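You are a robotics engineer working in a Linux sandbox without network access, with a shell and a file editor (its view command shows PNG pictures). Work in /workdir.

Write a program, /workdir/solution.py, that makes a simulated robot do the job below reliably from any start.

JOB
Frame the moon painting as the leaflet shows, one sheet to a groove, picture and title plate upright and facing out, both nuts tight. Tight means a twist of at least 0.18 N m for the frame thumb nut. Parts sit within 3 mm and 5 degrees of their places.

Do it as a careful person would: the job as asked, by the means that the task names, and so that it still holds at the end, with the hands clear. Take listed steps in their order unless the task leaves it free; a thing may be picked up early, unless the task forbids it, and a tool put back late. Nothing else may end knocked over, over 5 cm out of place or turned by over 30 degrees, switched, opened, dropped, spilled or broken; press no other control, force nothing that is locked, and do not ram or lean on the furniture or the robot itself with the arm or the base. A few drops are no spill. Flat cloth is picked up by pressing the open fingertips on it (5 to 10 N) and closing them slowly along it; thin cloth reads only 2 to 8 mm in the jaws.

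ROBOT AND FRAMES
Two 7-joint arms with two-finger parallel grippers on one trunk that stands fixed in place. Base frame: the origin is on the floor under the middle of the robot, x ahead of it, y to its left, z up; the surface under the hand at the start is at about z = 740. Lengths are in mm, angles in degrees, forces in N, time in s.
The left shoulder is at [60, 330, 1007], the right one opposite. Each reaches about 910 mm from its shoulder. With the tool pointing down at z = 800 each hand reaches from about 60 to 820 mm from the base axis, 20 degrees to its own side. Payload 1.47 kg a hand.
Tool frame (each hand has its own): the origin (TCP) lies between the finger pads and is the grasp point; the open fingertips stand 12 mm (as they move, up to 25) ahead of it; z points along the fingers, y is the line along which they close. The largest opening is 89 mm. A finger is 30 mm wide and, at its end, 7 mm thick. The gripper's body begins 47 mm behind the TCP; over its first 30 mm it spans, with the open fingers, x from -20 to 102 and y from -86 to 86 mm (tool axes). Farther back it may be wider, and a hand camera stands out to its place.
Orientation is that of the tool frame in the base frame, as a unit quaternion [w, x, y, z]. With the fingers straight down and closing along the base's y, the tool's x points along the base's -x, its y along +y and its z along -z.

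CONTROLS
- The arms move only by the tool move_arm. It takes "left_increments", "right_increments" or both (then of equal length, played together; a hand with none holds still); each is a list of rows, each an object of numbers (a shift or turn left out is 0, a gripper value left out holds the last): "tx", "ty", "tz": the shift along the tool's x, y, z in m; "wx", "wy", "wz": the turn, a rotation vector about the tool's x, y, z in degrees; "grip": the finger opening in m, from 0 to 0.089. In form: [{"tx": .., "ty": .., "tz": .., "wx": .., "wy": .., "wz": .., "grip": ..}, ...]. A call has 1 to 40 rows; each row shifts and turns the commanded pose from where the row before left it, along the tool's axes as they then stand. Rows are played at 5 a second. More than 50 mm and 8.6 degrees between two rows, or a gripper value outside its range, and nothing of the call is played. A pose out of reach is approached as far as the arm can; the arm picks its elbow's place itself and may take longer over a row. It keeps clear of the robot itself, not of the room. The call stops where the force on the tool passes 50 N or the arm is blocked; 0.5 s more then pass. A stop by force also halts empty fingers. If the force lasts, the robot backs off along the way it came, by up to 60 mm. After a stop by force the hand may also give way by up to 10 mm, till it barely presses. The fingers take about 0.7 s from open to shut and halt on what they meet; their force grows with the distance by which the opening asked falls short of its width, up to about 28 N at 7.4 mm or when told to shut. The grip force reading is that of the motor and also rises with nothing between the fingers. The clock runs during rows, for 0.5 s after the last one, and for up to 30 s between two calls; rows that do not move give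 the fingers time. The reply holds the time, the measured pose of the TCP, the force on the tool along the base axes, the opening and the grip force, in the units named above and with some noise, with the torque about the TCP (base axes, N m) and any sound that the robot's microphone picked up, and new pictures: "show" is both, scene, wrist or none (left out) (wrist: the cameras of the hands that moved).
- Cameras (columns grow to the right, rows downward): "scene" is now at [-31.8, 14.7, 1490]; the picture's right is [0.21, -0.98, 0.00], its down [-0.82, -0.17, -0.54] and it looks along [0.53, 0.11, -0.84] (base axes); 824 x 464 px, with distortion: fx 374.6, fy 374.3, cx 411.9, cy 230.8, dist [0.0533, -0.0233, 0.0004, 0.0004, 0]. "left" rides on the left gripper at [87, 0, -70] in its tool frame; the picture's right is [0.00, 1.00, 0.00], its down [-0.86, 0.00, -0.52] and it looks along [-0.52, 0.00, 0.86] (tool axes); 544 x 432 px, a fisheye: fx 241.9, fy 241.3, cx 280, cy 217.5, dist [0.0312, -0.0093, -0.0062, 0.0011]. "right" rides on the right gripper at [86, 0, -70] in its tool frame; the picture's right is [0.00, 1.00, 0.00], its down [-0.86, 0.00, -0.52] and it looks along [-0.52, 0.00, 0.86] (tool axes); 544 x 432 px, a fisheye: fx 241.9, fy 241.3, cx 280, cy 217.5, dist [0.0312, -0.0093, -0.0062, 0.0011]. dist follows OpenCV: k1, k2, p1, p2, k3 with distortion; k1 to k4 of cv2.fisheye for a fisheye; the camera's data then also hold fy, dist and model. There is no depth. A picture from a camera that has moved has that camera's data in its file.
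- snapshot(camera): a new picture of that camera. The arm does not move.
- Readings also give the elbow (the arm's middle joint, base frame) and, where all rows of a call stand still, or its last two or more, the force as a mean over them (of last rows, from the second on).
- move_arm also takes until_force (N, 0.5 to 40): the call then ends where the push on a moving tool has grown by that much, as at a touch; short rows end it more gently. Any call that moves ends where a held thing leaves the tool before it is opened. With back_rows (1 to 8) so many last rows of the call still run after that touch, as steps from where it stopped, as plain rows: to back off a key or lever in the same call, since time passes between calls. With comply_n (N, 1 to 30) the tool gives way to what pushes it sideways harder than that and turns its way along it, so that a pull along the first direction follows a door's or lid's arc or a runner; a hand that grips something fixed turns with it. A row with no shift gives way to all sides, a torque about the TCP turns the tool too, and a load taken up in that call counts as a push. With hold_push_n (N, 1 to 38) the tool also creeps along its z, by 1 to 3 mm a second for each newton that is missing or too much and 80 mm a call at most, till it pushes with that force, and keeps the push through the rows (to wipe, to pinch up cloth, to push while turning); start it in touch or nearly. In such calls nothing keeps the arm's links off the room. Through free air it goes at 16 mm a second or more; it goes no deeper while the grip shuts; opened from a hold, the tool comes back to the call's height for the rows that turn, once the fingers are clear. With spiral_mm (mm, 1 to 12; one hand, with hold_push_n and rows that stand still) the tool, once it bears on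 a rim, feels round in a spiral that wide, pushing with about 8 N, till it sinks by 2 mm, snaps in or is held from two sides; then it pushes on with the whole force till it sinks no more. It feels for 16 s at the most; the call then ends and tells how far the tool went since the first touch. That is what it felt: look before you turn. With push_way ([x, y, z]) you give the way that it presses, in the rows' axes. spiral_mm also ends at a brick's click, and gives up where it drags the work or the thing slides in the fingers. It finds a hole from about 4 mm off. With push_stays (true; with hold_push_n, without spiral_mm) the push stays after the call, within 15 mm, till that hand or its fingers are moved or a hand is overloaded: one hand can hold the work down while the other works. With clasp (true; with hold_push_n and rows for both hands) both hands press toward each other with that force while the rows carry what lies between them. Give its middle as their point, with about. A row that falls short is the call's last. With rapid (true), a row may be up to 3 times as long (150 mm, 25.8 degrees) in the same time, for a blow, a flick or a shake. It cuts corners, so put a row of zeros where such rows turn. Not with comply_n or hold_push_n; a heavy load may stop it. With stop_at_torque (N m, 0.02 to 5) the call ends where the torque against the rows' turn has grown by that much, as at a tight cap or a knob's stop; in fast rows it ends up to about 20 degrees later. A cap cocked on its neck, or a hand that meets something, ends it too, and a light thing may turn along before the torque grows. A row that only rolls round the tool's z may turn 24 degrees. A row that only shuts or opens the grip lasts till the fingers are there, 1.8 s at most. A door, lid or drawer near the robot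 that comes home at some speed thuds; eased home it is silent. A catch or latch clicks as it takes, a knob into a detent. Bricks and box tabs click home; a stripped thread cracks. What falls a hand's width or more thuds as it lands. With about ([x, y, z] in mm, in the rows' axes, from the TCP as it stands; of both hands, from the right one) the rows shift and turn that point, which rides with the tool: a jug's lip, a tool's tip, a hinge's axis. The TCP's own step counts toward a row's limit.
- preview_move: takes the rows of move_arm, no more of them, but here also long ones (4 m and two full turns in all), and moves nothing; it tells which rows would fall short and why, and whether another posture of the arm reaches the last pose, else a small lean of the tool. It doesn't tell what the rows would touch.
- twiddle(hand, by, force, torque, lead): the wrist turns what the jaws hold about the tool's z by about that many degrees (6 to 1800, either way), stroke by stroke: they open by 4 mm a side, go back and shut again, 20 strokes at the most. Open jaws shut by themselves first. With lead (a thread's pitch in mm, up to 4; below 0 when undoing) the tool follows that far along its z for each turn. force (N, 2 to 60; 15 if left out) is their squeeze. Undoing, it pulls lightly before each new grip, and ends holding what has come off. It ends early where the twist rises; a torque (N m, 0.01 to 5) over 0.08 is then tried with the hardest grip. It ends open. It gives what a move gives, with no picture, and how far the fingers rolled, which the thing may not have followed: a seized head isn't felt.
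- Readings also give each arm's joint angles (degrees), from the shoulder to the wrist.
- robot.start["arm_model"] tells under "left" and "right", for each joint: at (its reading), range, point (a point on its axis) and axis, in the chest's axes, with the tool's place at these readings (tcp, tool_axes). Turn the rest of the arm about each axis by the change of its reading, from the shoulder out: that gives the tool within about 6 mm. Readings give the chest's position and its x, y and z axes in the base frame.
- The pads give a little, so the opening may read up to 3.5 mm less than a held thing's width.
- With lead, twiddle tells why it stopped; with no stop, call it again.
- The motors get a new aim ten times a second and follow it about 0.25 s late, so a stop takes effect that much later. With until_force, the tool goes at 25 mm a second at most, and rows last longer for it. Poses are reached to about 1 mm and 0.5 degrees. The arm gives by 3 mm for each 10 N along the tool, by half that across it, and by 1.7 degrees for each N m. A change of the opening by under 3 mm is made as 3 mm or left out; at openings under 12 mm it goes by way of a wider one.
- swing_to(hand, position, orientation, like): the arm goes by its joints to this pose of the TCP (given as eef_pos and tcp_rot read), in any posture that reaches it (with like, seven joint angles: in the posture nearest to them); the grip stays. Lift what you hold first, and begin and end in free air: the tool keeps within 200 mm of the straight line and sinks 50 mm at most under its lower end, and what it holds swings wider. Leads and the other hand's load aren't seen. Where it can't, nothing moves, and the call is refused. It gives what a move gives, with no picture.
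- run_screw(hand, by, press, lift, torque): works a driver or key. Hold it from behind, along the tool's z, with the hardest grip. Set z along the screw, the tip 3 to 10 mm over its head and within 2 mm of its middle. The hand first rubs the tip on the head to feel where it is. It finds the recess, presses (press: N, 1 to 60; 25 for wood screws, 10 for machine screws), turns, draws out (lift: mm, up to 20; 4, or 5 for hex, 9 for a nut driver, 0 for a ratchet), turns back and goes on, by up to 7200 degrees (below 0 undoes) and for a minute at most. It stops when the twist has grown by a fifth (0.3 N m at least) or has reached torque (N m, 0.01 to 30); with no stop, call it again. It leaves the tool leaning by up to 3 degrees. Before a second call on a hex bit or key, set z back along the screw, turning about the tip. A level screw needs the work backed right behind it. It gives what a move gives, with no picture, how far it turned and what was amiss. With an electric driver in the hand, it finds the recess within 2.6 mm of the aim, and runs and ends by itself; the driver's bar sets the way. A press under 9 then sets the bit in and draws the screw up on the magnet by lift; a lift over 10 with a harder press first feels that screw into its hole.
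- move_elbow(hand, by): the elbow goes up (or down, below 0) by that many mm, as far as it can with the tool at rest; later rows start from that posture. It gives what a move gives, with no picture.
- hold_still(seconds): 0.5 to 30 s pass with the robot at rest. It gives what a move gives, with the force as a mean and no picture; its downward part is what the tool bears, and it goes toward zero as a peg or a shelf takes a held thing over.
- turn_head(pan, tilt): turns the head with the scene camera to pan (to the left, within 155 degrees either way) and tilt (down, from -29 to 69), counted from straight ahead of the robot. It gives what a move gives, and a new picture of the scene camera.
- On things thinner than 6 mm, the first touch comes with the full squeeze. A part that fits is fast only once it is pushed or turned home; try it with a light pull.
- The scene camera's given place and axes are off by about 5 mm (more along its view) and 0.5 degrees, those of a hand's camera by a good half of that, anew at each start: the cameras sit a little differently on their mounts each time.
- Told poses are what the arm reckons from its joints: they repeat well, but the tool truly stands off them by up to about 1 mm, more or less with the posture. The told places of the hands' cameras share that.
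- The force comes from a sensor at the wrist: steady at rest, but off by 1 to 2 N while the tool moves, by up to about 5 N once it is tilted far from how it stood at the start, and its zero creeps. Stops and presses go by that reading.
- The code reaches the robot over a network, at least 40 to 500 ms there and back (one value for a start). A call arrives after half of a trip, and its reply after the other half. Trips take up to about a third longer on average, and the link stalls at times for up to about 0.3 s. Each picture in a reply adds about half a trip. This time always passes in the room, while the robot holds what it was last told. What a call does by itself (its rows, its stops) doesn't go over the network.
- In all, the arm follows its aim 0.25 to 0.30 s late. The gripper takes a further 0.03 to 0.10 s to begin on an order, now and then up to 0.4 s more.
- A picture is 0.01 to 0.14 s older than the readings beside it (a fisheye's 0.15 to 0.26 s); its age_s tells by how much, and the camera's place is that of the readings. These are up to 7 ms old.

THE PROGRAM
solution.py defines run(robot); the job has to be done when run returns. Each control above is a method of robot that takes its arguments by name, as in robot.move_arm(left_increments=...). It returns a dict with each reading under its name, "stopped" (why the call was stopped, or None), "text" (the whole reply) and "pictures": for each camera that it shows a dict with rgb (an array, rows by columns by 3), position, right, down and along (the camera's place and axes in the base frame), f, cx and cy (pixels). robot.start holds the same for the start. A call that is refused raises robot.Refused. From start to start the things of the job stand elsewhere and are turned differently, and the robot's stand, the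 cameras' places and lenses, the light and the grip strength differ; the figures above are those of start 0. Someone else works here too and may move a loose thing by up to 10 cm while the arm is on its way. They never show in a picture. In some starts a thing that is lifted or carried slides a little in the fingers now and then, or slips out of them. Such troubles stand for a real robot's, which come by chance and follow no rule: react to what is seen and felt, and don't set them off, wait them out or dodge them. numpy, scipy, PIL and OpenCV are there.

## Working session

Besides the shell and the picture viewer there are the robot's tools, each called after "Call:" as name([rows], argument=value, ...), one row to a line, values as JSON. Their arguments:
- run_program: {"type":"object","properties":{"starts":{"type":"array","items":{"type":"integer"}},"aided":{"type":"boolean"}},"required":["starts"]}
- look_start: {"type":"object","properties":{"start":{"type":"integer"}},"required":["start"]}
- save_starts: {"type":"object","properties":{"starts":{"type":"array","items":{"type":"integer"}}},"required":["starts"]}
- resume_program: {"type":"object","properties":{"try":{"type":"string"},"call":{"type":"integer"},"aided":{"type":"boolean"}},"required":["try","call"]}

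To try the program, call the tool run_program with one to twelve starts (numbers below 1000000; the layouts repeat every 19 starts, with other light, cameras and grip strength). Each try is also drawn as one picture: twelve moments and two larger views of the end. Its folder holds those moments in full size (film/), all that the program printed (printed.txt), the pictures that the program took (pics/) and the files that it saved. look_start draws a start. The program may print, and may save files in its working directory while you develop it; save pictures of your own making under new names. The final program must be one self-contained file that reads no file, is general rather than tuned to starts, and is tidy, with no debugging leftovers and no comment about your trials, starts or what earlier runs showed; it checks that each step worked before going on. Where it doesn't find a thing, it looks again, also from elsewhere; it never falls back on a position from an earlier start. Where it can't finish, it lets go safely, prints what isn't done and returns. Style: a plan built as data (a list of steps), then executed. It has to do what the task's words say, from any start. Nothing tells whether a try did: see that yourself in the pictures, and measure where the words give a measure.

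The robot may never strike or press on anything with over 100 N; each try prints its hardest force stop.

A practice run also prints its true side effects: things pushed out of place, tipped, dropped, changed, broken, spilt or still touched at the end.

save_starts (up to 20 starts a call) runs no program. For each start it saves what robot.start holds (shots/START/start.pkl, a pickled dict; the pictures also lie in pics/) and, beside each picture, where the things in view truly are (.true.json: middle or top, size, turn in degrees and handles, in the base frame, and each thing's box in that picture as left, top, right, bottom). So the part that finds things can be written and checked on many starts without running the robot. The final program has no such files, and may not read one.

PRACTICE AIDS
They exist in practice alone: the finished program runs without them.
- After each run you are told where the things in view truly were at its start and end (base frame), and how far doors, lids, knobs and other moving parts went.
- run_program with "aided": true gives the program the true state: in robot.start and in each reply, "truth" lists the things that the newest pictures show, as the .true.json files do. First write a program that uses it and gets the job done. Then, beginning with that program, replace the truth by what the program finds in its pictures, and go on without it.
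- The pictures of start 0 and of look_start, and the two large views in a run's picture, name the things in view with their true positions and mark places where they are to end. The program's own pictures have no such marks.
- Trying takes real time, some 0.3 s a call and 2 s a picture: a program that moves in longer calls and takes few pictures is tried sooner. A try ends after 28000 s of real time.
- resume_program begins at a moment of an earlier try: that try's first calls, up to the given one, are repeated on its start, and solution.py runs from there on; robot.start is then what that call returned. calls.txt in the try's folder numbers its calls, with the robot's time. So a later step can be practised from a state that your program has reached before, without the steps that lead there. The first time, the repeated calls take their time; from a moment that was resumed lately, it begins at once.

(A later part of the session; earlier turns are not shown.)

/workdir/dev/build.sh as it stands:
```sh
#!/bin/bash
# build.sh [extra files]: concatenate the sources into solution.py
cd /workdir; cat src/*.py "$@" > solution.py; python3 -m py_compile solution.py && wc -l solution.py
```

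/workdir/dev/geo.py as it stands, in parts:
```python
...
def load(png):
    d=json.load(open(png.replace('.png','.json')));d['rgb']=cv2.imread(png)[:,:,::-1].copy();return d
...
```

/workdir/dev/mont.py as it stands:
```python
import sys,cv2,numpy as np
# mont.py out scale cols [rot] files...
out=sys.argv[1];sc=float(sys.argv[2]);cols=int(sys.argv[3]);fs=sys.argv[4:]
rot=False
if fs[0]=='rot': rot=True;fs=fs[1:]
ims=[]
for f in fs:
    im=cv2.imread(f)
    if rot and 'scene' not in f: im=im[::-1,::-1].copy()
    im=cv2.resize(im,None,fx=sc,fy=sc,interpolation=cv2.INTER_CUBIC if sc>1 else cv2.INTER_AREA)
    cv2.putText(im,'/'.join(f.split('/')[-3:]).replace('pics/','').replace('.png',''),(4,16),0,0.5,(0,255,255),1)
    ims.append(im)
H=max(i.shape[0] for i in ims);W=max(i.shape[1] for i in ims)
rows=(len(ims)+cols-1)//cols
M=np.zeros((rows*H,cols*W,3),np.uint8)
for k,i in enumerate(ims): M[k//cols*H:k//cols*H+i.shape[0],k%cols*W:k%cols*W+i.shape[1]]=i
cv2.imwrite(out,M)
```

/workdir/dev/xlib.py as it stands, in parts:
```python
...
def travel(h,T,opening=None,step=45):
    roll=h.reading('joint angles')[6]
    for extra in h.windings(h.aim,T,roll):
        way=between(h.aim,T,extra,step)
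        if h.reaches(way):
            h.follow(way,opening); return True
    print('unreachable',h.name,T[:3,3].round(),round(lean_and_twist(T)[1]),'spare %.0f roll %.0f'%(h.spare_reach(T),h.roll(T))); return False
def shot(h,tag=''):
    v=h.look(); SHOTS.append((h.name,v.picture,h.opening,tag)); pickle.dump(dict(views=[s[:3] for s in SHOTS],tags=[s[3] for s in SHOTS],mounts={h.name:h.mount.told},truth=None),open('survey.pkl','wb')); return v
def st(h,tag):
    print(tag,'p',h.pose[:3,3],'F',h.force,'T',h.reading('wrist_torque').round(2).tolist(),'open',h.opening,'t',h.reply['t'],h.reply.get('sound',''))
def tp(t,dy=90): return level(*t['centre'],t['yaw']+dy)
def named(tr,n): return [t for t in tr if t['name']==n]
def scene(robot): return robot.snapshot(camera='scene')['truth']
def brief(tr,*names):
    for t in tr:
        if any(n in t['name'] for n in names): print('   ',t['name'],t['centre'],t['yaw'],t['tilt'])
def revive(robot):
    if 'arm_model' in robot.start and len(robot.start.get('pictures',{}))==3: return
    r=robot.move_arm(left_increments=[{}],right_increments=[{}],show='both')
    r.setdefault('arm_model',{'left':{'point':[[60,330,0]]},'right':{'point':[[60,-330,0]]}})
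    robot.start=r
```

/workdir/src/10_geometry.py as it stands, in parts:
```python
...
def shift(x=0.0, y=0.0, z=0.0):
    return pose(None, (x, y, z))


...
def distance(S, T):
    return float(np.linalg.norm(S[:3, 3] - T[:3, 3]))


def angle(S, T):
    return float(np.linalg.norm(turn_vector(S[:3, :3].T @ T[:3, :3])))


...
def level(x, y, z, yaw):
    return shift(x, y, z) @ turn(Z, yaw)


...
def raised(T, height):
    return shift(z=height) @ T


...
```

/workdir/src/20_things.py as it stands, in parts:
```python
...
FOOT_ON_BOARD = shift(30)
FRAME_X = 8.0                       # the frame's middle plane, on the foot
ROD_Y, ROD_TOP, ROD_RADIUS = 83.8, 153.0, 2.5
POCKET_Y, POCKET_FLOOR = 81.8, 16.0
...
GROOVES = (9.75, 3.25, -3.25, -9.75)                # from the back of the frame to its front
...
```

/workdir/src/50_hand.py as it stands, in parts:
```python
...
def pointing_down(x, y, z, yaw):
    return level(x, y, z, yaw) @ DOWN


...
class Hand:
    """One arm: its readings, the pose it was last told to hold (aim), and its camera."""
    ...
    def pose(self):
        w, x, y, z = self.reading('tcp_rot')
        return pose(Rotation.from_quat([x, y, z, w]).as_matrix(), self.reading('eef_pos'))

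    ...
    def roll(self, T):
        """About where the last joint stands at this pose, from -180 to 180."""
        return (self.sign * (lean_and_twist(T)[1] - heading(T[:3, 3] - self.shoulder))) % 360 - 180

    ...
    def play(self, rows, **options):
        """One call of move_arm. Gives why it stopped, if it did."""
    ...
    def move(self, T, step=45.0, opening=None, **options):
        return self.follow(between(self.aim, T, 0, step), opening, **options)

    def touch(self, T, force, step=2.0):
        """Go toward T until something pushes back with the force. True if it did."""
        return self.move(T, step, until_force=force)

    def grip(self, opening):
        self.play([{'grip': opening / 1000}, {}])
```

Call:
resume_program(try="009_start3", call=48, aided=true)

```text
start 3: the program ran to its end; ended at 119 s after 37 calls; force stops 0; side effects: none; picture: runs/011_start3/film.png
truly, at the start (base frame, mm): frame foot middle [471.0, 204.0, 829.0], turned -90.0 degrees; grooved frame side middle [579.0, 298.0, 808.0], turned -168.0 degrees; grooved frame side middle [441.0, 25.0, 808.0], turned 64.0 degrees; backing board middle [501.0, 494.0, 808.0], turned -90.0 degrees; moon painting middle [396.0, -85.0, 808.0], turned -90.0 degrees; window mount middle [401.0, 495.0, 808.0], turned -90.0 degrees; acrylic pane middle [501.0, -86.0, 808.0], turned -90.0 degrees; frame top rail middle [356.0, 205.0, 759.0], turned -90.0 degrees; title plate middle [325.0, 15.0, 767.0], turned -90.0 degrees; frame thumb nut middle [384.0, 350.0, 759.0], turned -100.0 degrees; frame thumb nut middle [290.0, 97.0, 759.0], turned -7.0 degrees; picture frame board middle [441.0, 204.0, 757.0], turned -90.0 degrees; picture frame leaflet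 middle [762.0, 257.0, 873.0], turned -88.0 degrees
truly, at the end (base frame, mm): frame foot middle [471.0, 204.0, 829.0], turned -90.0 degrees; grooved frame side middle [481.0, 286.0, 830.0], turned -73.0 degrees; grooved frame side middle [479.0, 123.0, 824.0], turned 90.0 degrees; backing board middle [501.0, 494.0, 808.0], turned -90.0 degrees; moon painting middle [396.0, -85.0, 808.0], turned -90.0 degrees; window mount middle [401.0, 495.0, 808.0], turned -90.0 degrees; acrylic pane middle [501.0, -86.0, 808.0], turned -90.0 degrees; frame top rail middle [356.0, 205.0, 759.0], turned -90.0 degrees; title plate middle [325.0, 15.0, 767.0], turned -90.0 degrees; frame thumb nut middle [384.0, 350.0, 759.0], turned -100.0 degrees; frame thumb nut middle [290.0, 97.0, 759.0], turned -7.0 degrees; picture frame board middle [441.0, 204.0, 757.0], turned -90.0 degrees; picture frame leaflet middle [762.0, 257.0, 873.0], turned -88.0 degrees
long [1.3 0.4 0.2] [0.24 0.08 0.16] F [0.2 0.6 0.2]
still [1.1 0.5 0.9] [-0.   -0.16  0.08] F [0.4 0.2 0.1]
still [1.2 0.5 0.9] [-0.   -0.16  0.08] F [0.4 0.3 0.2]
down1 [1.  0.7 0.7] [-0.   -0.16  0.08] F [0.4 0.  0.1]
down1 [1.  0.9 0.7] [-0.   -0.    0.08] F [ 0.1 -0.1  0.3]
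down1 [1.  0.8 0.7] [-0.   -0.    0.08] F [ 0.1 -0.3 -0.1]
down1 [0.9 0.6 0.6] [-0.   -0.    0.08] F [-0.2  0.  -0.1]
down1 [0.9 0.6 1.7] [-0.   -0.16  0.08] F [-0.2  0.  -0.1]
x.5 [0.5 0.8 0.5] [-0.   -0.    0.08] F [-0.2 -0.1 -0.1]
x.5 [0.9 1.2 0.6] [-0.   -0.    0.08] F [ 0.2 -0.3 -0.1]
x.5 [0.4 1.2 0.6] [-0.   -0.    0.08] F [ 0.2 -0.3 -0.1]
down10/2 [0.6 1.  0.8] [-0.   -0.    0.08] F [0.3 0.  0.3]
down10/2 [0.5 0.5 0.6] [-0.   -0.    0.08] F [ 0.4  0.1 -0.1]
down10/2 [0.9 0.8 0.5] [-0.   -0.    0.08] F [ 0.3 -0.1  0.4]
touch10/2 [0.8 1.2 0.3] [-0.   -0.    0.08] F [ 0.4 -0.4  0.5]
touch10/2 [ 0.8  1.  -0.1] [-0.   -0.    0.08] F [ 0.3 -0.1  0.6]
touch10/2 [ 1.   0.9 -0.4] [-0.   -0.    0.08] F [ 0.3 -0.3  0. ]
up30 [0.5 1.  0.1] [-0.   -0.16  0.08] F [ 0.2 -0.5  0.5]
still [ 0.6  1.  -0.2] [-0.   -0.    0.08] F [ 0.3 -0.5  0.4]
up30 [ 0.5  1.3 -0.2] [-0.   -0.16  0.08] F [0.1 0.2 0.2]
still [ 0.6  1.4 -0.4] [-0.   -0.    0.08] F [0.2 0.2 0.2]
up30 [0.4 1.2 0.3] [-0.   -0.16  0.08] F [ 0.5 -0.1  0.2]
still [ 0.5  1.1 -0.1] [-0.   -0.    0.08] F [0.5 0.  0.2]
long [2.3 1.  0.3] [ 0.03 -0.11  0.27] F [0.9 0.  0.6]
still [1.4 0.8 0.3] [-0.11 -0.03  0.27] F [0.6 0.2 0.2]
long [1.5 0.1 0.5] [-0.   -0.16  0.  ] F [ 0.3 -0.1  0.1]
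still [1.1 1.2 0.4] [-0.   -0.16  0.16] F [ 0.6 -0.1  0. ]
long [1.4 0.7 0.1] [ 0.06 -0.22  0.27] F [0.4 0.3 0.1]
still [1.4 1.  0.2] [-0.08 -0.14  0.38] F [0.3 0.  0.4]
long [ 1.5  2.  -0.2] [-0.32 -0.    0.16] F [ 0.4 -0.4  0.1]
still [ 1.3  1.5 -0.3] [-0.32 -0.    0.16] F [ 0.3 -0.4  0.1]
```

```bash
cd /workdir && cat >> dev/xlib.py <<'EOF'
def settle(h,T,tol=0.35):
    h.resync=lambda:None
    h.move(T,20)
    for i in range(4):
        h.play([{}]); h.aim=h.pose
        if distance(h.pose,T)<tol and angle(h.pose,T)<0.2: break
        h.move(T)
    h.aim=T
def lower(h,z,force=5,tag='',spiral=3):
    for i in range(4):
        hit=h.touch(shift(0,0,z-1.5-h.aim[2,3])@h.aim,force,3); st(h,tag+' lower %s want %.1f'%(hit,z))
        if h.pose[2,3]<z+1.5 or not spiral: return
        h.play([{}]*3,hold_push_n=6,spiral_mm=spiral); print('  spiral:',h.reply['stopped']); h.aim=pose(h.aim[:3,:3],h.pose[:3,3]); st(h,'  after')
EOF
cat > dev/x_phys.py <<'EOF'
def run(robot):
    L,R=Hand(robot,'left'),Hand(robot,'right')
    travel(R,pointing_down(330,-480,1100,-90))
    travel(L,pointing_down(300,560,1100,90))
    tr=robot.turn_head(pan=22,tilt=52)['truth']
    B=level(441,204,752,0);F=B@FOOT_ON_BOARD
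    sides=named(tr,'grooved frame side')
    sides.sort(key=lambda t:-t['centre'][1])
    for t,sg in zip(sides,(1,-1)):
        S=tp(t,0); G=F@level(FRAME_X,sg*POCKET_Y,POCKET_FLOOR+56,-90*sg)
        best=min((0,180),key=lambda a:max(abs(L.roll(P@pointing_down(0,0,51,a))) for P in (S,G)))
        H=pointing_down(0,0,51,best)
        travel(L,raised(S@H,160),60); 
        settle(L,S@H); L.grip(0); st(L,'gripped')
        L.move(raised(S@H,170),20); 
        travel(L,raised(G@H,160)); 
        settle(L,raised(G@H,140)); shot(L,'side over rod')
        lower(L,(G@H)[2,3])
        L.grip(55); L.move(raised(L.aim,90)); shot(L,'side seated')
    travel(L,pointing_down(300,560,1100,90))
    brief(scene(robot),'side','foot')
    L.play([{}])
EOF
dev/build.sh dev/xlib.py dev/x_phys.py
```

```text
596 solution.py
```

Call:
run_program(starts=[3], aided=true)

```text
start 3: the program ran to its end; ended at 112 s after 68 calls; force stops 0; side effects: none; picture: runs/012_start3/film.png
truly, at the start (base frame, mm): frame foot middle [471.0, 204.0, 829.0], turned -90.0 degrees; grooved frame side middle [579.0, 298.0, 808.0], turned -168.0 degrees; grooved frame side middle [441.0, 25.0, 808.0], turned 64.0 degrees; backing board middle [501.0, 494.0, 808.0], turned -90.0 degrees; moon painting middle [396.0, -85.0, 808.0], turned -90.0 degrees; window mount middle [401.0, 495.0, 808.0], turned -90.0 degrees; acrylic pane middle [501.0, -86.0, 808.0], turned -90.0 degrees; frame top rail middle [356.0, 205.0, 759.0], turned -90.0 degrees; title plate middle [325.0, 15.0, 767.0], turned -90.0 degrees; frame thumb nut middle [384.0, 350.0, 759.0], turned -100.0 degrees; frame thumb nut middle [290.0, 97.0, 759.0], turned -7.0 degrees; picture frame board middle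 [441.0, 204.0, 757.0], turned -90.0 degrees; picture frame leaflet middle [762.0, 257.0, 873.0], turned -88.0 degrees
truly, at the end (base frame, mm): frame foot middle [472.0, 204.0, 829.0], turned -90.0 degrees; grooved frame side middle [480.0, 286.0, 824.0], turned -90.0 degrees; grooved frame side middle [480.0, 123.0, 824.0], turned 90.0 degrees; backing board middle [500.0, 494.0, 808.0], turned -90.0 degrees; moon painting middle [395.0, -85.0, 808.0], turned -90.0 degrees; window mount middle [400.0, 495.0, 808.0], turned -90.0 degrees; acrylic pane middle [502.0, -86.0, 808.0], turned -90.0 degrees; frame top rail middle [356.0, 205.0, 759.0], turned -90.0 degrees; title plate middle [325.0, 15.0, 767.0], turned -90.0 degrees; frame thumb nut middle [384.0, 350.0, 759.0], turned -100.0 degrees; frame thumb nut middle [290.0, 97.0, 759.0], turned -7.0 degrees
gripped p [578.3 298.1 858.7] F [ 0.1 -0.4  0.4] T [0.1, 0.03, 0.0] open 36.0 t 23.1 
 lower True want 875.0 p [ 478.8  286.  1012.3] F [ 0.4 -0.4 -0.1] T [0.03, 0.1, -0.01] open 36.0 t 39.9 
  spiral: None
  after p [480.3 286.  937.5] F [ 0.1 -0.9  0.1] T [0.02, -0.03, -0.01] open 36.0 t 51.4 
 lower False want 875.0 p [480.2 285.6 874.8] F [-0.4  0.   2.8] T [0.02, 0.11, 0.01] open 36.0 t 56.5 
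gripped p [441.6  24.9 859.3] F [ 0.4 -0.3  0.1] T [0.06, 0.05, 0.0] open 36.0 t 78.1 
 lower True want 875.0 p [ 479.6  122.2 1001.8] F [0.5 0.1 0.6] T [0.0, 0.04, 0.0] open 36.0 t 87.9 
  spiral: None
  after p [479.5 122.7 921.2] F [ 0.4 -0.3 -0.3] T [0.04, 0.08, 0.0] open 36.0 t 98.0 
 lower True want 875.0 p [479.8 123.  875.4] F [-0.4 -0.2  0.8] T [-0.04, 0.04, -0.01] open 36.0 t 102.2 
    frame foot [472.0, 204.0, 829.0] -90.0 0
    grooved frame side [480.0, 286.0, 824.0] -90.0 0
    grooved frame side [480.0, 123.0, 824.0] 90.0 0
```

```bash
cd /workdir && cat > dev/x_phys2.py <<'EOF'
def run(robot):
    revive(robot)
    L,R=Hand(robot,'left'),Hand(robot,'right')
    tr=robot.start['truth']
    F=level(472,204.2,752,0)
    for name,gx in zip(('backing board','moon painting','window mount','acrylic pane'),GROOVES):
        t=named(scene(robot),name)[0]
        S=tp(t); G=F@shift(FRAME_X+gx,0,22+52.5)
        best=min((90,-90),key=lambda a:max(abs(L.roll(P@pointing_down(0,0,51,a))) for P in (S,G)))
        H=pointing_down(0,0,52.5+24.2-12,best)
        travel(L,raised(L.aim,max(0,1040-L.aim[2,3])))
        travel(L,raised(S@H,160),25); 
        settle(L,raised(S@H,30)); shot(L,'pre '+name)
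        L.move(S@H,10); L.grip(0); st(L,name+' gripped')
        L.move(raised(S@H,20),5);L.move(raised(S@H,170),20); shot(L,'held')
        brief(scene(robot),name)
        travel(L,raised(G@H,150)); 
        settle(L,raised(G@H,112)); shot(L,'over grooves'); brief(scene(robot),name)
        lower(L,(G@H)[2,3]+(1.5 if gx>9 else 15),3,spiral=0); shot(L,'lowered')
        L.grip(14); print(L.reply['text'][-150:]); L.move(raised(L.aim,40)); shot(L,'seated')
        travel(L,pointing_down(300,560,1100,90))
        brief(scene(robot),name,'foot')
    L.play([{}])
EOF
dev/build.sh dev/xlib.py dev/x_phys2.py
```

```text
597 solution.py
```

Call:
resume_program(try="012_start3", call=68, aided=true)

```text
start 3: the program ran to its end; ended at 343 s after 190 calls; force stops 0; side effects: none; picture: runs/013_start3/film.png
truly, at the start (base frame, mm): frame foot middle [471.0, 204.0, 829.0], turned -90.0 degrees; grooved frame side middle [579.0, 298.0, 808.0], turned -168.0 degrees; grooved frame side middle [441.0, 25.0, 808.0], turned 64.0 degrees; backing board middle [501.0, 494.0, 808.0], turned -90.0 degrees; moon painting middle [396.0, -85.0, 808.0], turned -90.0 degrees; window mount middle [401.0, 495.0, 808.0], turned -90.0 degrees; acrylic pane middle [501.0, -86.0, 808.0], turned -90.0 degrees; frame top rail middle [356.0, 205.0, 759.0], turned -90.0 degrees; title plate middle [325.0, 15.0, 767.0], turned -90.0 degrees; frame thumb nut middle [384.0, 350.0, 759.0], turned -100.0 degrees; frame thumb nut middle [290.0, 97.0, 759.0], turned -7.0 degrees; picture frame board middle [441.0, 204.0, 757.0], turned -90.0 degrees; picture frame leaflet middle [762.0, 257.0, 873.0], turned -88.0 degrees
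truly, at the end (base frame, mm): frame foot middle [472.0, 204.0, 829.0], turned -90.0 degrees; grooved frame side middle [480.0, 286.0, 824.0], turned -89.0 degrees; grooved frame side middle [480.0, 123.0, 824.0], turned 89.0 degrees; backing board middle [490.0, 204.0, 826.0], turned -90.0 degrees; moon painting middle [483.0, 204.0, 826.0], turned -90.0 degrees; window mount middle [476.0, 205.0, 826.0], turned -90.0 degrees; acrylic pane middle [470.0, 204.0, 826.0], turned -90.0 degrees; frame top rail middle [356.0, 205.0, 759.0], turned -90.0 degrees; title plate middle [325.0, 15.0, 767.0], turned -90.0 degrees; frame thumb nut middle [384.0, 350.0, 759.0], turned -100.0 degrees; frame thumb nut middle [290.0, 97.0, 759.0], turned -7.0 degrees
backing board gripped p [500.4 494.7 872.8] F [ 2.2 -0.4  0.3] T [0.08, 0.01, -0.09] open 2.3 t 134.3 
    backing board [500.0, 494.0, 979.0] -90.0 0
    backing board [489.0, 203.0, 939.0] -90.0 1
 lower False want 892.7 p [489.8 203.9 892.7] F [0.3 0.  0. ] T [0.01, 0.01, -0.01] open 2.3 t 160.8 
z of: [280.0, -70.0]
chest position: [-0.2, -0.1, 1007.0]
chest axes: [[1.0, 0.0, 0.0], [0.0, 1.0, 0.0], [0.0, 0.0, 1.0]]
head pan, tilt: [22.1, 52.1]
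    frame foot [472.0, 204.0, 829.0] -90.0 0
    backing board [489.0, 204.0, 826.0] -90.0 0
moon painting gripped p [395.5 -84.9 872.9] F [1.8 0.2 0.3] T [-0.06, -0.19, -0.1] open 2.9 t 192.0 
    moon painting [395.0, -84.0, 979.0] -90.0 0
    moon painting [483.0, 204.0, 939.0] -90.0 0
 lower False want 906.2 p [483.9 204.4 904.2] F [ 0.  -0.4  0. ] T [0.05, 0.0, 0.01] open 2.3 t 217.5 
 of: [100.0, -240.0]
chest position: [-0.2, -0.1, 1007.0]
chest axes: [[1.0, 0.0, 0.0], [0.0, 1.0, 0.0], [0.0, 0.0, 1.0]]
head pan, tilt: [22.1, 52.1]
    frame foot [472.0, 204.0, 829.0] -90.0 0
    moon painting [483.0, 204.0, 826.0] -90.0 0
window mount gripped p [400.7 495.5 872.8] F [ 1.5 -0.4 -0.1] T [0.03, -0.09, -0.05] open 2.3 t 247.8 
    window mount [400.0, 496.0, 979.0] -90.0 0
    window mount [478.0, 204.0, 939.0] -90.0 0
 lower False want 906.2 p [477.1 204.5 904.4] F [-0.4 -0.2 -0.4] T [0.01, -0.05, 0.0] open 2.3 t 274.9 
z of: [280.0, -60.0]
chest position: [-0.2, -0.1, 1007.0]
chest axes: [[1.0, 0.0, 0.0], [0.0, 1.0, 0.0], [0.0, 0.0, 1.0]]
head pan, tilt: [22.1, 52.1]
    frame foot [472.0, 204.0, 829.0] -90.0 0
    window mount [476.0, 205.0, 826.0] -90.0 0
acrylic pane gripped p [501.4 -85.9 872.7] F [-0.3  0.3  0.3] T [-0.05, 0.08, -0.02] open 2.3 t 307.1 
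    acrylic pane [502.0, -85.0, 979.0] -90.0 0
    acrylic pane [470.0, 204.0, 938.0] -90.0 0
 lower False want 906.2 p [469.8 204.2 903.8] F [-0.2 -0.3 -0.3] T [0.04, -0.04, 0.02] open 2.3 t 332.5 
 of: [100.0, -240.0]
chest position: [-0.2, -0.1, 1007.0]
chest axes: [[1.0, 0.0, 0.0], [0.0, 1.0, 0.0], [0.0, 0.0, 1.0]]
head pan, tilt: [22.1, 52.1]
    frame foot [472.0, 204.0, 829.0] -90.0 0
    acrylic pane [470.0, 204.0, 826.0] -90.0 0
```

```bash
cd /workdir && ls runs/013_start3/pics/*left.png | wc -l; python3 - <<'EOF'
import glob,subprocess
f=sorted(glob.glob('runs/013_start3/pics/*left.png'))[1:]
print([x[-12:] for x in f])
subprocess.run(['python3','dev/mont.py','pics/m.png','0.75','5']+f[-20:])
EOF
python3 -c "
import pickle;d=pickle.load(open('/workdir/shots/3/start.pkl','rb'));print(d['text'])"
```

```text
21
['103_left.png', '110_left.png', '125_left.png', '130_left.png', '134_left.png', '155_left.png', '162_left.png', '177_left.png', '181_left.png', '186_left.png', '206_left.png', '213_left.png', '228_left.png', '232_left.png', '236_left.png', '257_left.png', '263_left.png', '277_left.png', '281_left.png', '285_left.png']
t: 0.0
left_eef_pos: [402.0, 229.7, 1051.8]
left_tcp_rot: [0.001, -0.001, 1.0, 0.0]
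left_contact_force: [0.0, 0.0, 0.0]
left_wrist_torque: [0.0, 0.0, 0.0]
left_opening: 88.7
left_grip_force: 0.0
left_joint angles: [82.3, -41.2, -47.4, 124.4, -29.1, 86.6, -135.1]
left_elbow: [76.1, 499.9, 1251.1]
right_eef_pos: [510.5, -100.0, 1043.5]
right_tcp_rot: [0.0, 0.0, 1.0, 0.0]
right_contact_force: [0.0, 0.0, 0.0]
right_wrist_torque: [0.0, 0.0, 0.0]
right_opening: 88.7
right_grip_force: 0.2
right_joint angles: [6.0, 5.5, 22.2, 98.3, -2.1, 76.6, -151.4]
right_elbow: [134.0, -302.0, 1293.8]
chest position: [-0.2, -0.1, 1007.0]
chest axes: [[1.0, 0.0004, 0.0], [-0.0004, 1.0, 0.0], [0.0, 0.0, 1.0]]
head pan, tilt: [20.6, 55.1]
```

View /workdir/pics/m.png

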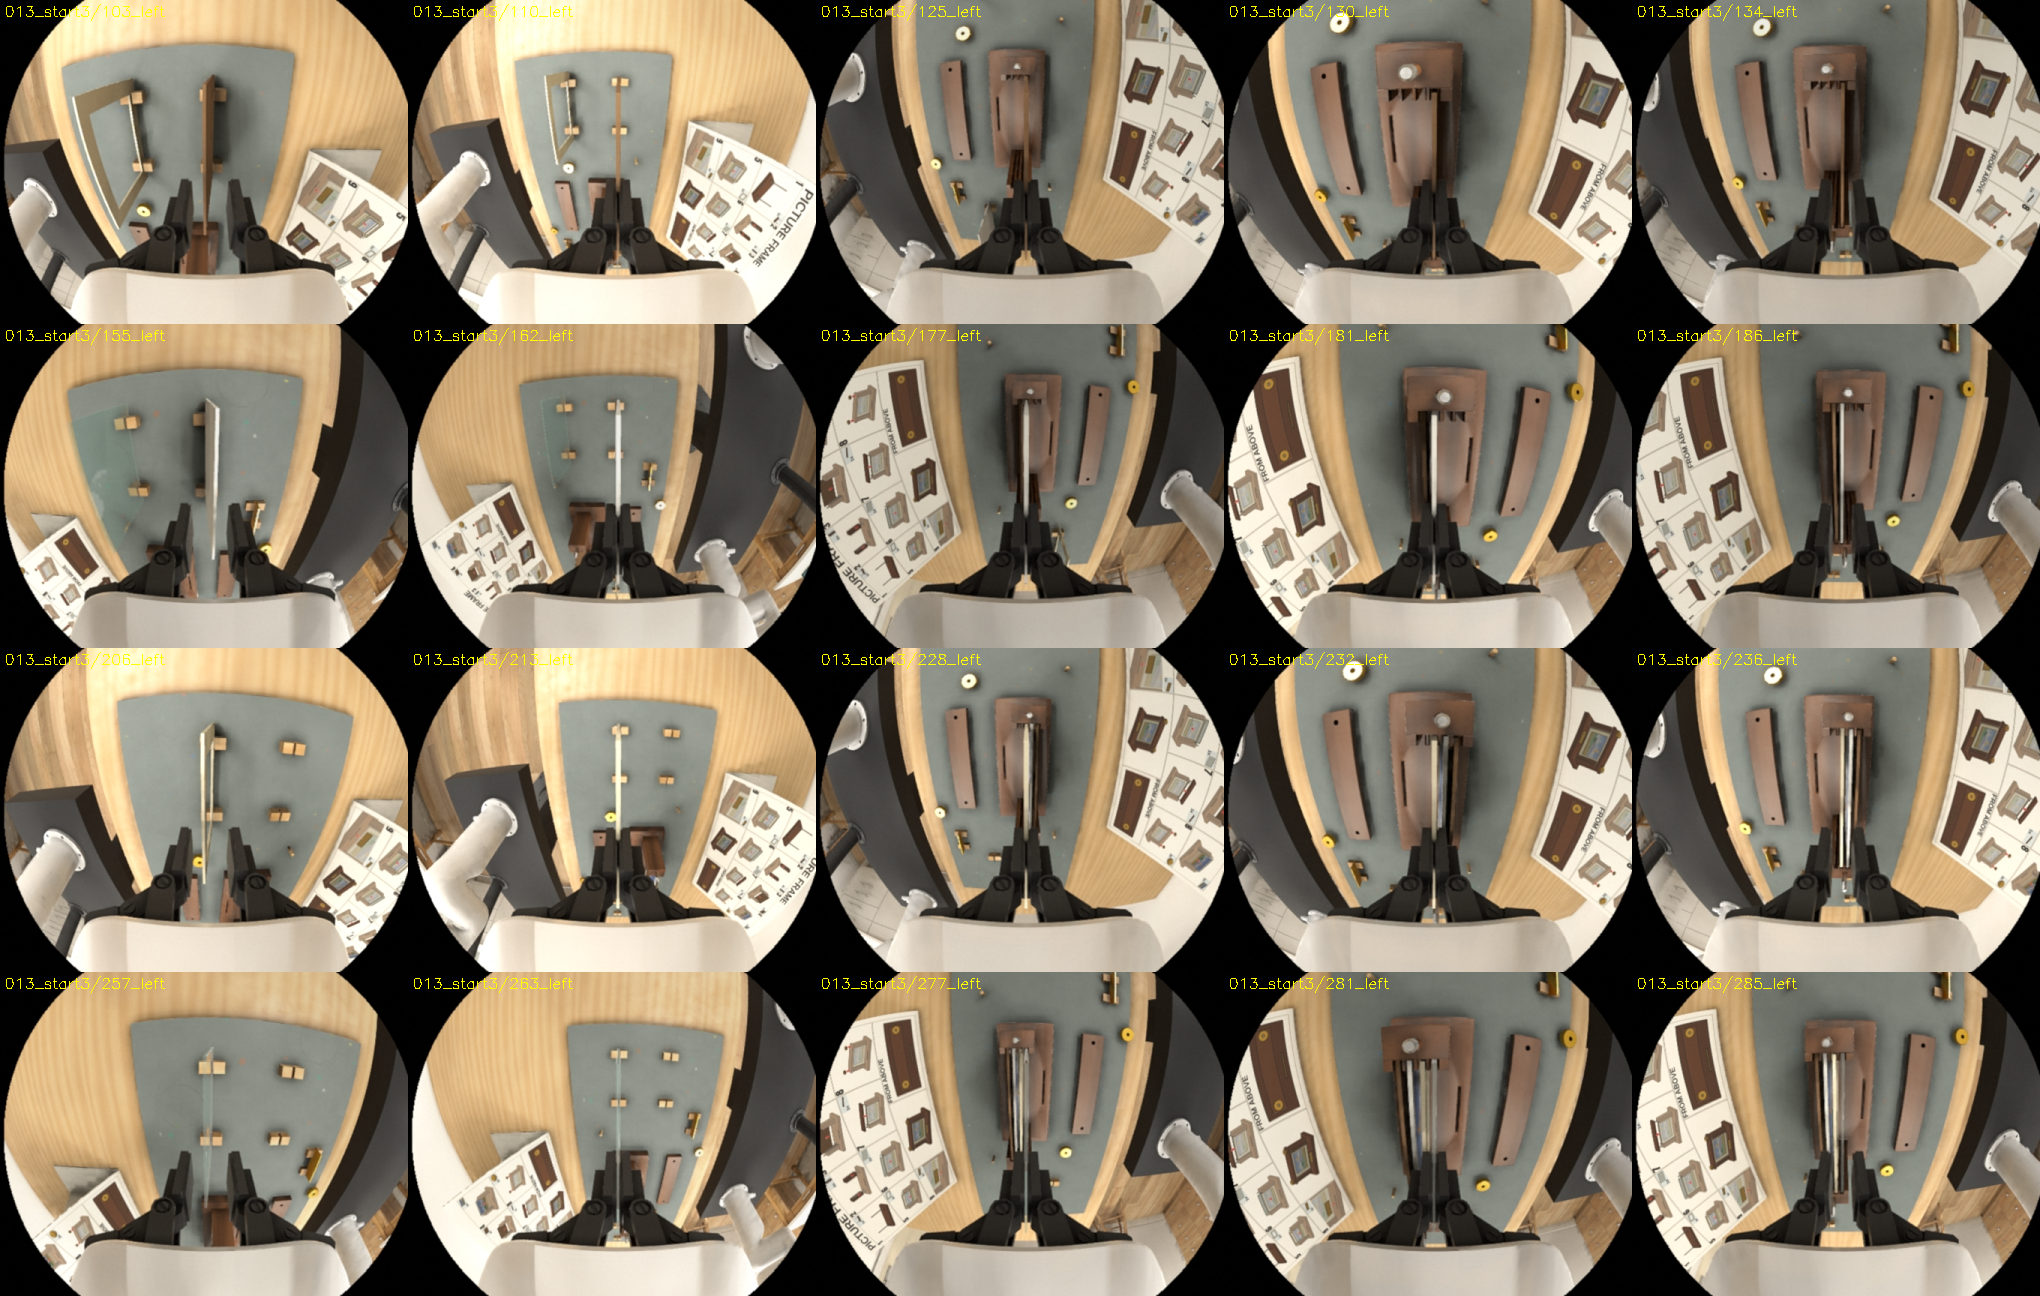

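```bash
cd /workdir && tail -2 runs/013_start3/calls.txt; cat > dev/x_phys3.py <<'EOF'
def tx(h):
    t=h.reply['text']; print('   TEXT:',' | '.join(l for l in t.split('\n') if not l.startswith(('left_','right_','chest','head','t:'))))
def run(robot):
    revive(robot)
    L,R=Hand(robot,'left'),Hand(robot,'right')
    F=level(472,204.2,752,0)
    t=named(scene(robot),'frame top rail')[0]
    S=tp(t); G=F@shift(FRAME_X,0,128+7)
    H=pointing_down(0,0,24.3-5,90)
    travel(L,raised(S@H,160),60); settle(L,raised(S@H,40)); shot(L,'pre rail')
    L.move(S@H,10); L.grip(0); st(L,'rail gripped'); tx(L)
    L.move(raised(S@H,20),5);L.move(raised(S@H,190),20); shot(L,'held')
    travel(L,raised(G@H,60)); settle(L,raised(G@H,32)); shot(L,'over rods'); brief(scene(robot),'rail')
    lower(L,(G@H)[2,3],4); shot(L,'lowered')
    L.grip(55); L.move(raised(L.aim,60)); shot(L,'seated')
    travel(L,pointing_down(300,560,1100,90))
    tr=scene(robot); brief(tr,'rail','foot','nut')
    L.play([{}])
    for t,sg in zip(sorted(named(tr,'frame thumb nut'),key=lambda t:-t['centre'][1]),(1,)):
        S=level(*t['centre'],0); G=F@shift(FRAME_X,sg*ROD_Y,153+7)
        H=pointing_down(0,0,25-5,90)
        travel(L,raised(S@H,200),50); settle(L,raised(S@H,30)); shot(L,'pre nut')
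        L.move(S@H,10); L.grip(0); st(L,'nut gripped'); tx(L)
        L.move(raised(S@H,20),5);L.move(raised(S@H,190),20); shot(L,'held')
        travel(L,raised(G@H,30)); settle(L,raised(G@H,6)); shot(L,'over rod'); brief(scene(robot),'nut')
        lower(L,(G@H)[2,3]-10,4,spiral=0); tx(L); shot(L,'lowered'); brief(scene(robot),'nut')
    L.play([{}])
EOF
dev/build.sh dev/xlib.py dev/x_phys3.py
```

```text
257 341.2 s snapshot
258 343.1 s move_arm
601 solution.py
```

Call:
resume_program(try="013_start3", call=258, aided=true)

```text
start 3: the program ran to its end; ended at 432 s after 83 calls; force stops 0; side effects: frame foot is still touched; picture: runs/014_start3/film.png
truly, at the start (base frame, mm): frame foot middle [471.0, 204.0, 829.0], turned -90.0 degrees; grooved frame side middle [579.0, 298.0, 808.0], turned -168.0 degrees; grooved frame side middle [441.0, 25.0, 808.0], turned 64.0 degrees; backing board middle [501.0, 494.0, 808.0], turned -90.0 degrees; moon painting middle [396.0, -85.0, 808.0], turned -90.0 degrees; window mount middle [401.0, 495.0, 808.0], turned -90.0 degrees; acrylic pane middle [501.0, -86.0, 808.0], turned -90.0 degrees; frame top rail middle [356.0, 205.0, 759.0], turned -90.0 degrees; title plate middle [325.0, 15.0, 767.0], turned -90.0 degrees; frame thumb nut middle [384.0, 350.0, 759.0], turned -100.0 degrees; frame thumb nut middle [290.0, 97.0, 759.0], turned -7.0 degrees; picture frame board middle [441.0, 204.0, 757.0], turned -90.0 degrees; picture frame leaflet middle [762.0, 257.0, 873.0], turned -88.0 degrees
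truly, at the end (base frame, mm): frame foot middle [472.0, 204.0, 829.0], turned -90.0 degrees; grooved frame side middle [480.0, 286.0, 824.0], turned -89.0 degrees; grooved frame side middle [480.0, 123.0, 824.0], turned 89.0 degrees; moon painting middle [483.0, 204.0, 826.0], turned -90.0 degrees; window mount middle [476.0, 205.0, 826.0], turned -90.0 degrees; acrylic pane middle [470.0, 204.0, 826.0], turned -90.0 degrees; frame top rail middle [480.0, 205.0, 887.0], turned -90.0 degrees; title plate middle [325.0, 15.0, 767.0], turned -90.0 degrees; frame thumb nut middle [348.0, 388.0, 759.0], turned -100.0 degrees; frame thumb nut middle [290.0, 97.0, 759.0], turned -7.0 degrees; picture frame board middle [441.0, 204.0, 757.0], turned -90.0 degrees; picture frame leaflet middle [762.0, 257.0, 873.0], turned -88.0 degrees
rail gripped p [355.8 205.  778.5] F [ 0.3 -0.2  0.4] T [-0.08, 0.01, 0.05] open 40.0 t 361.8 
   TEXT: left joints allow a turn about the tool's z of: [110.0, -240.0]
    frame top rail [480.0, 205.0, 919.0] -90.0 0
 lower True want 906.3 p [480.4 204.3 907.2] F [-0.2 -0.3  0.7] T [0.09, 0.02, 0.0] open 40.0 t 384.1 
    frame foot [472.0, 204.0, 829.0] -90.0 0
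    frame top rail [480.0, 205.0, 887.0] -90.0 0
    frame thumb nut [384.0, 350.0, 759.0] -100.0 0
    frame thumb nut [290.0, 97.0, 759.0] -7.0 0
nut gripped p [384.  349.8 778.9] F [-0.3 -0.1  0.2] T [0.0, -0.04, 0.01] open 0.0 t 409.7 
   TEXT: left joints allow a turn about the tool's z of: [90.0, -260.0]
    frame thumb nut [348.0, 388.0, 759.0] -100.0 0
    frame thumb nut [290.0, 97.0, 759.0] -7.0 0
 lower True want 922.0 p [480.7 288.  929.7] F [ 0.2 -0.2  1. ] T [0.02, 0.05, 0.01] open 0.0 t 429.3 
   TEXT: left joints allow a turn about the tool's z of: [90.0, -260.0] | stopped in row 5 (left hand): the force on the tool changed by as much as was asked; the commanded pose now lies on the row's line, as far along as the tool got
    frame thumb nut [348.0, 388.0, 759.0] -100.0 0
    frame thumb nut [290.0, 97.0, 759.0] -7.0 0
```

```bash
cd /workdir && python3 - <<'EOF'
import glob,subprocess
f=sorted(glob.glob('runs/014_start3/pics/*left.png'))[1:]
subprocess.run(['python3','dev/mont.py','pics/m.png','0.75','5']+f[-9:])
EOF
sed -n '295,341p' runs/014_start3/calls.txt | tr '\n' ';'
```

```text
295 385.0 s move_arm;296 385.2 s snapshot;297 386.7 s move_arm;298 387.8 s move_arm;299 388.7 s move_arm;300 388.9 s snapshot;301 389.2 s preview_move;302 392.0 s move_arm;303 392.2 s snapshot;304 393.2 s move_arm;305 393.4 s preview_move;306 395.4 s move_arm;307 397.9 s move_arm;308 398.8 s move_arm;309 399.8 s move_arm;310 400.7 s move_arm;311 401.6 s move_arm;312 402.6 s move_arm;313 403.5 s move_arm;314 404.4 s move_arm;315 405.4 s move_arm;316 406.3 s move_arm;317 406.5 s snapshot;318 408.1 s move_arm;319 409.7 s move_arm;320 411.4 s move_arm;321 413.9 s move_arm;322 414.9 s move_arm;323 415.1 s snapshot;324 415.4 s preview_move;325 417.5 s move_arm;326 419.4 s move_arm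;327 420.4 s move_arm;328 421.3 s move_arm;329 422.3 s move_arm;330 423.2 s move_arm;331 424.1 s move_arm;332 425.1 s move_arm;333 426.0 s move_arm;334 426.9 s move_arm;335 427.1 s snapshot;336 427.4 s snapshot;337 429.3 s move_arm;338 430.3 s move_arm;339 430.4 s snapshot;340 430.8 s snapshot;341 431.8 s move_arm;
```

View /workdir/pics/m.png

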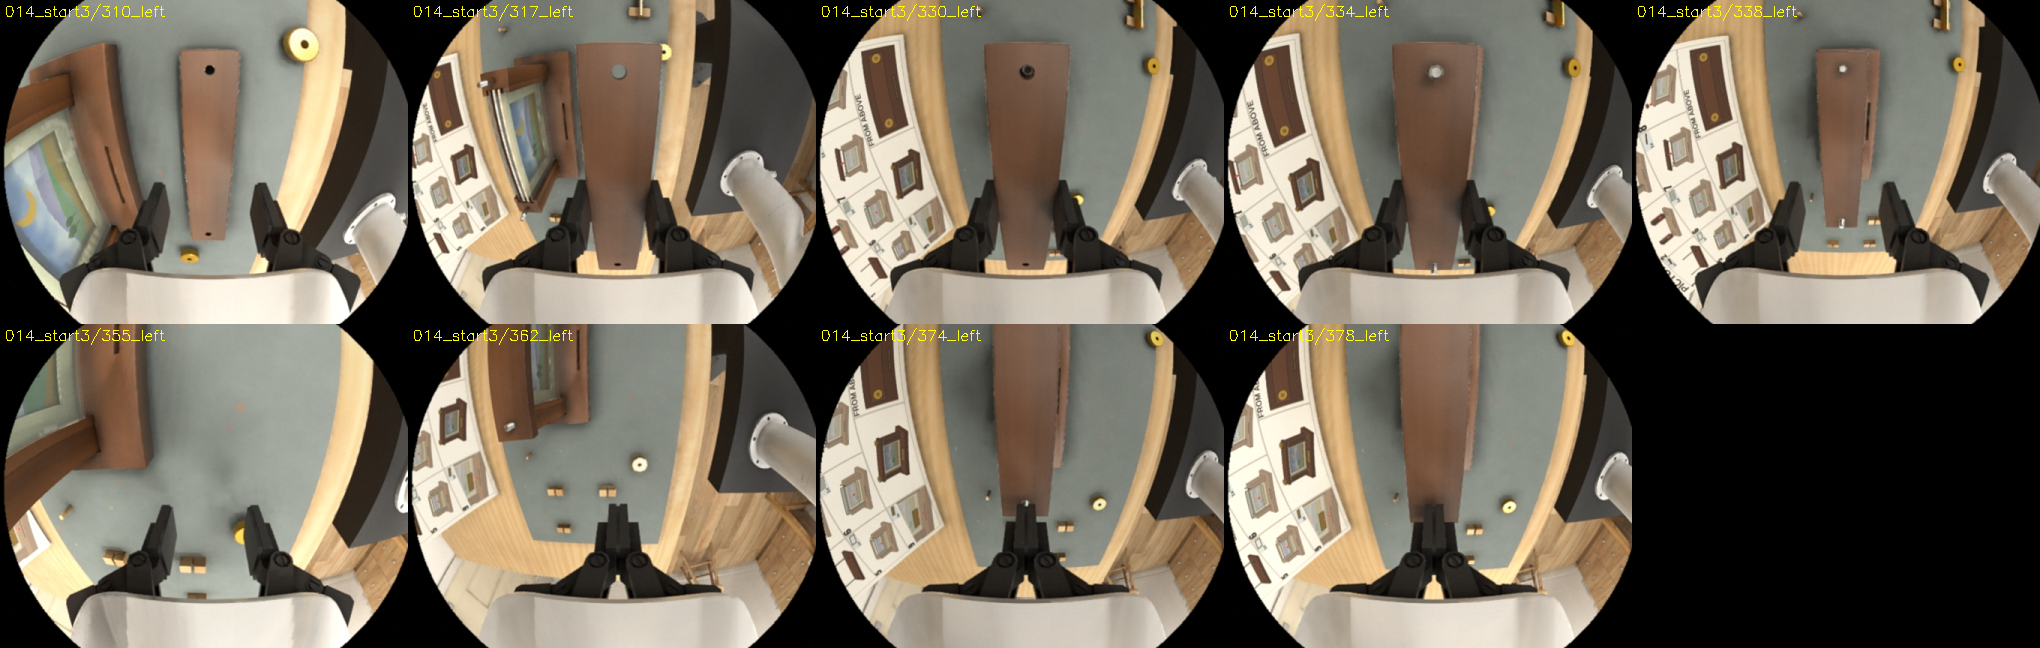

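```bash
cd /workdir && cat >> dev/xlib.py <<'EOF'
def tx(h):
    t=h.reply['text']; print('   TEXT:',' | '.join(l for l in t.split('\n') if not l.startswith(('left_','right_','chest','head','t:','left joints','right joints'))))
EOF
cat > dev/x_phys3.py <<'EOF'
def run(robot):
    revive(robot)
    L,R=Hand(robot,'left'),Hand(robot,'right')
    F=level(472,204.2,752,0)
    for c,sg in (((348,388,759),1),):
        S=level(*c,0); G=F@shift(FRAME_X,sg*ROD_Y,153+7)
        H=pointing_down(0,0,25-5,90)
        settle(L,raised(S@H,30)); shot(L,'pre nut')
        L.move(S@H,10); L.grip(0); st(L,'nut gripped'); tx(L)
        L.move(raised(S@H,20),5);L.move(raised(S@H,190),20); shot(L,'held')
        travel(L,raised(G@H,30)); settle(L,raised(G@H,6)); shot(L,'over rod'); brief(scene(robot),'nut')
        lower(L,(G@H)[2,3]-10,4,spiral=0); tx(L); shot(L,'lowered'); brief(scene(robot),'nut')
        L.play([{}])
        for i in range(3):
            L.reply=robot.twiddle(hand='left',by=720,lead=0.8,torque=0.25); L.aim=L.pose; tx(L); st(L,'tw'); brief(scene(robot),'nut','foot'); shot(L,'tw')
    L.play([{}])
EOF
dev/build.sh dev/xlib.py dev/x_phys3.py
```

```text
592 solution.py
```

Call:
resume_program(try="014_start3", call=317, aided=true)

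```text
start 3: the program ran to its end; ended at 598 s after 50 calls; force stops 0; side effects: none; picture: runs/015_start3/film.png
truly, at the start (base frame, mm): frame foot middle [471.0, 204.0, 829.0], turned -90.0 degrees; grooved frame side middle [579.0, 298.0, 808.0], turned -168.0 degrees; grooved frame side middle [441.0, 25.0, 808.0], turned 64.0 degrees; backing board middle [501.0, 494.0, 808.0], turned -90.0 degrees; moon painting middle [396.0, -85.0, 808.0], turned -90.0 degrees; window mount middle [401.0, 495.0, 808.0], turned -90.0 degrees; acrylic pane middle [501.0, -86.0, 808.0], turned -90.0 degrees; frame top rail middle [356.0, 205.0, 759.0], turned -90.0 degrees; title plate middle [325.0, 15.0, 767.0], turned -90.0 degrees; frame thumb nut middle [384.0, 350.0, 759.0], turned -100.0 degrees; frame thumb nut middle [290.0, 97.0, 759.0], turned -7.0 degrees; picture frame board middle [441.0, 204.0, 757.0], turned -90.0 degrees; picture frame leaflet middle [762.0, 257.0, 873.0], turned -88.0 degrees
truly, at the end (base frame, mm): frame foot middle [472.0, 206.0, 829.0], turned -90.0 degrees; grooved frame side middle [480.0, 287.0, 824.0], turned -89.0 degrees; grooved frame side middle [481.0, 124.0, 824.0], turned 90.0 degrees; moon painting middle [484.0, 206.0, 826.0], turned -90.0 degrees; window mount middle [477.0, 207.0, 826.0], turned -90.0 degrees; acrylic pane middle [470.0, 205.0, 826.0], turned -90.0 degrees; frame top rail middle [481.0, 206.0, 887.0], turned -90.0 degrees; title plate middle [325.0, 15.0, 767.0], turned -90.0 degrees; frame thumb nut middle [480.0, 289.0, 901.0], turned -102.0 degrees; frame thumb nut middle [290.0, 97.0, 759.0], turned -7.0 degrees; picture frame board middle [441.0, 205.0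, 757.0], turned -90.0 degrees; picture frame leaflet middle [762.0, 257.0, 873.0], turned -88.0 degrees
nut gripped p [348.2 388.1 779.2] F [ 0.  -0.3  0.7] T [0.03, 0.0, 0.01] open 25.5 t 421.1 
   TEXT: 
    frame thumb nut [480.0, 288.0, 918.0] -100.0 1
    frame thumb nut [290.0, 97.0, 759.0] -7.0 0
 lower True want 922.0 p [480.5 287.9 927.4] F [ 0.1 -0.4  0.6] T [0.04, 0.01, 0.01] open 25.5 t 442.0 
   TEXT: stopped in row 6 (left hand): the force on the tool changed by as much as was asked; the commanded pose now lies on the row's line, as far along as the tool got
    frame thumb nut [481.0, 288.0, 907.0] -100.0 0
    frame thumb nut [290.0, 97.0, 759.0] -7.0 0
   TEXT: fingers rolled: 720.0 | strokes: 5
tw p [479.8 287.9 926.9] F [ 0.1 -0.1  0.7] T [0.0, 0.01, 0.0] open 38.9 t 494.1 
    frame foot [472.0, 205.0, 829.0] -90.0 0
    frame thumb nut [480.0, 288.0, 905.0] -100.0 0
    frame thumb nut [290.0, 97.0, 759.0] -7.0 0
   TEXT: fingers rolled: 720.0 | strokes: 5
tw p [479.6 289.4 925.2] F [ 0.1 -0.4  0.7] T [0.06, 0.01, 0.0] open 38.9 t 544.3 
    frame foot [472.0, 205.0, 829.0] -90.0 0
    frame thumb nut [480.0, 289.0, 903.0] -101.0 0
    frame thumb nut [290.0, 97.0, 759.0] -7.0 0
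   TEXT: fingers rolled: 720.0 | strokes: 5
tw p [479.5 289.5 924. ] F [-0.2 -0.4  0.6] T [0.03, -0.03, 0.0] open 38.9 t 595.7 
    frame foot [472.0, 206.0, 829.0] -90.0 0
    frame thumb nut [480.0, 289.0, 901.0] -102.0 0
    frame thumb nut [290.0, 97.0, 759.0] -7.0 0
```

```bash
cd /workdir && tail -1 runs/015_start3/calls.txt; cat > dev/x_phys3.py <<'EOF'
def run(robot):
    revive(robot)
    L,R=Hand(robot,'left'),Hand(robot,'right')
    for i in range(2):
        L.reply=robot.twiddle(hand='left',by=720,lead=1.0,torque=0.25); L.aim=L.pose; tx(L); print({k:v for k,v in L.reply.items() if not k.startswith(('left_','right_','chest','head','text'))}); st(L,'tw'); brief(scene(robot),'nut','foot'); shot(L,'tw')
    L.play([{}])
EOF
dev/build.sh dev/xlib.py dev/x_phys3.py
```

```text
367 598.2 s move_arm
582 solution.py
```

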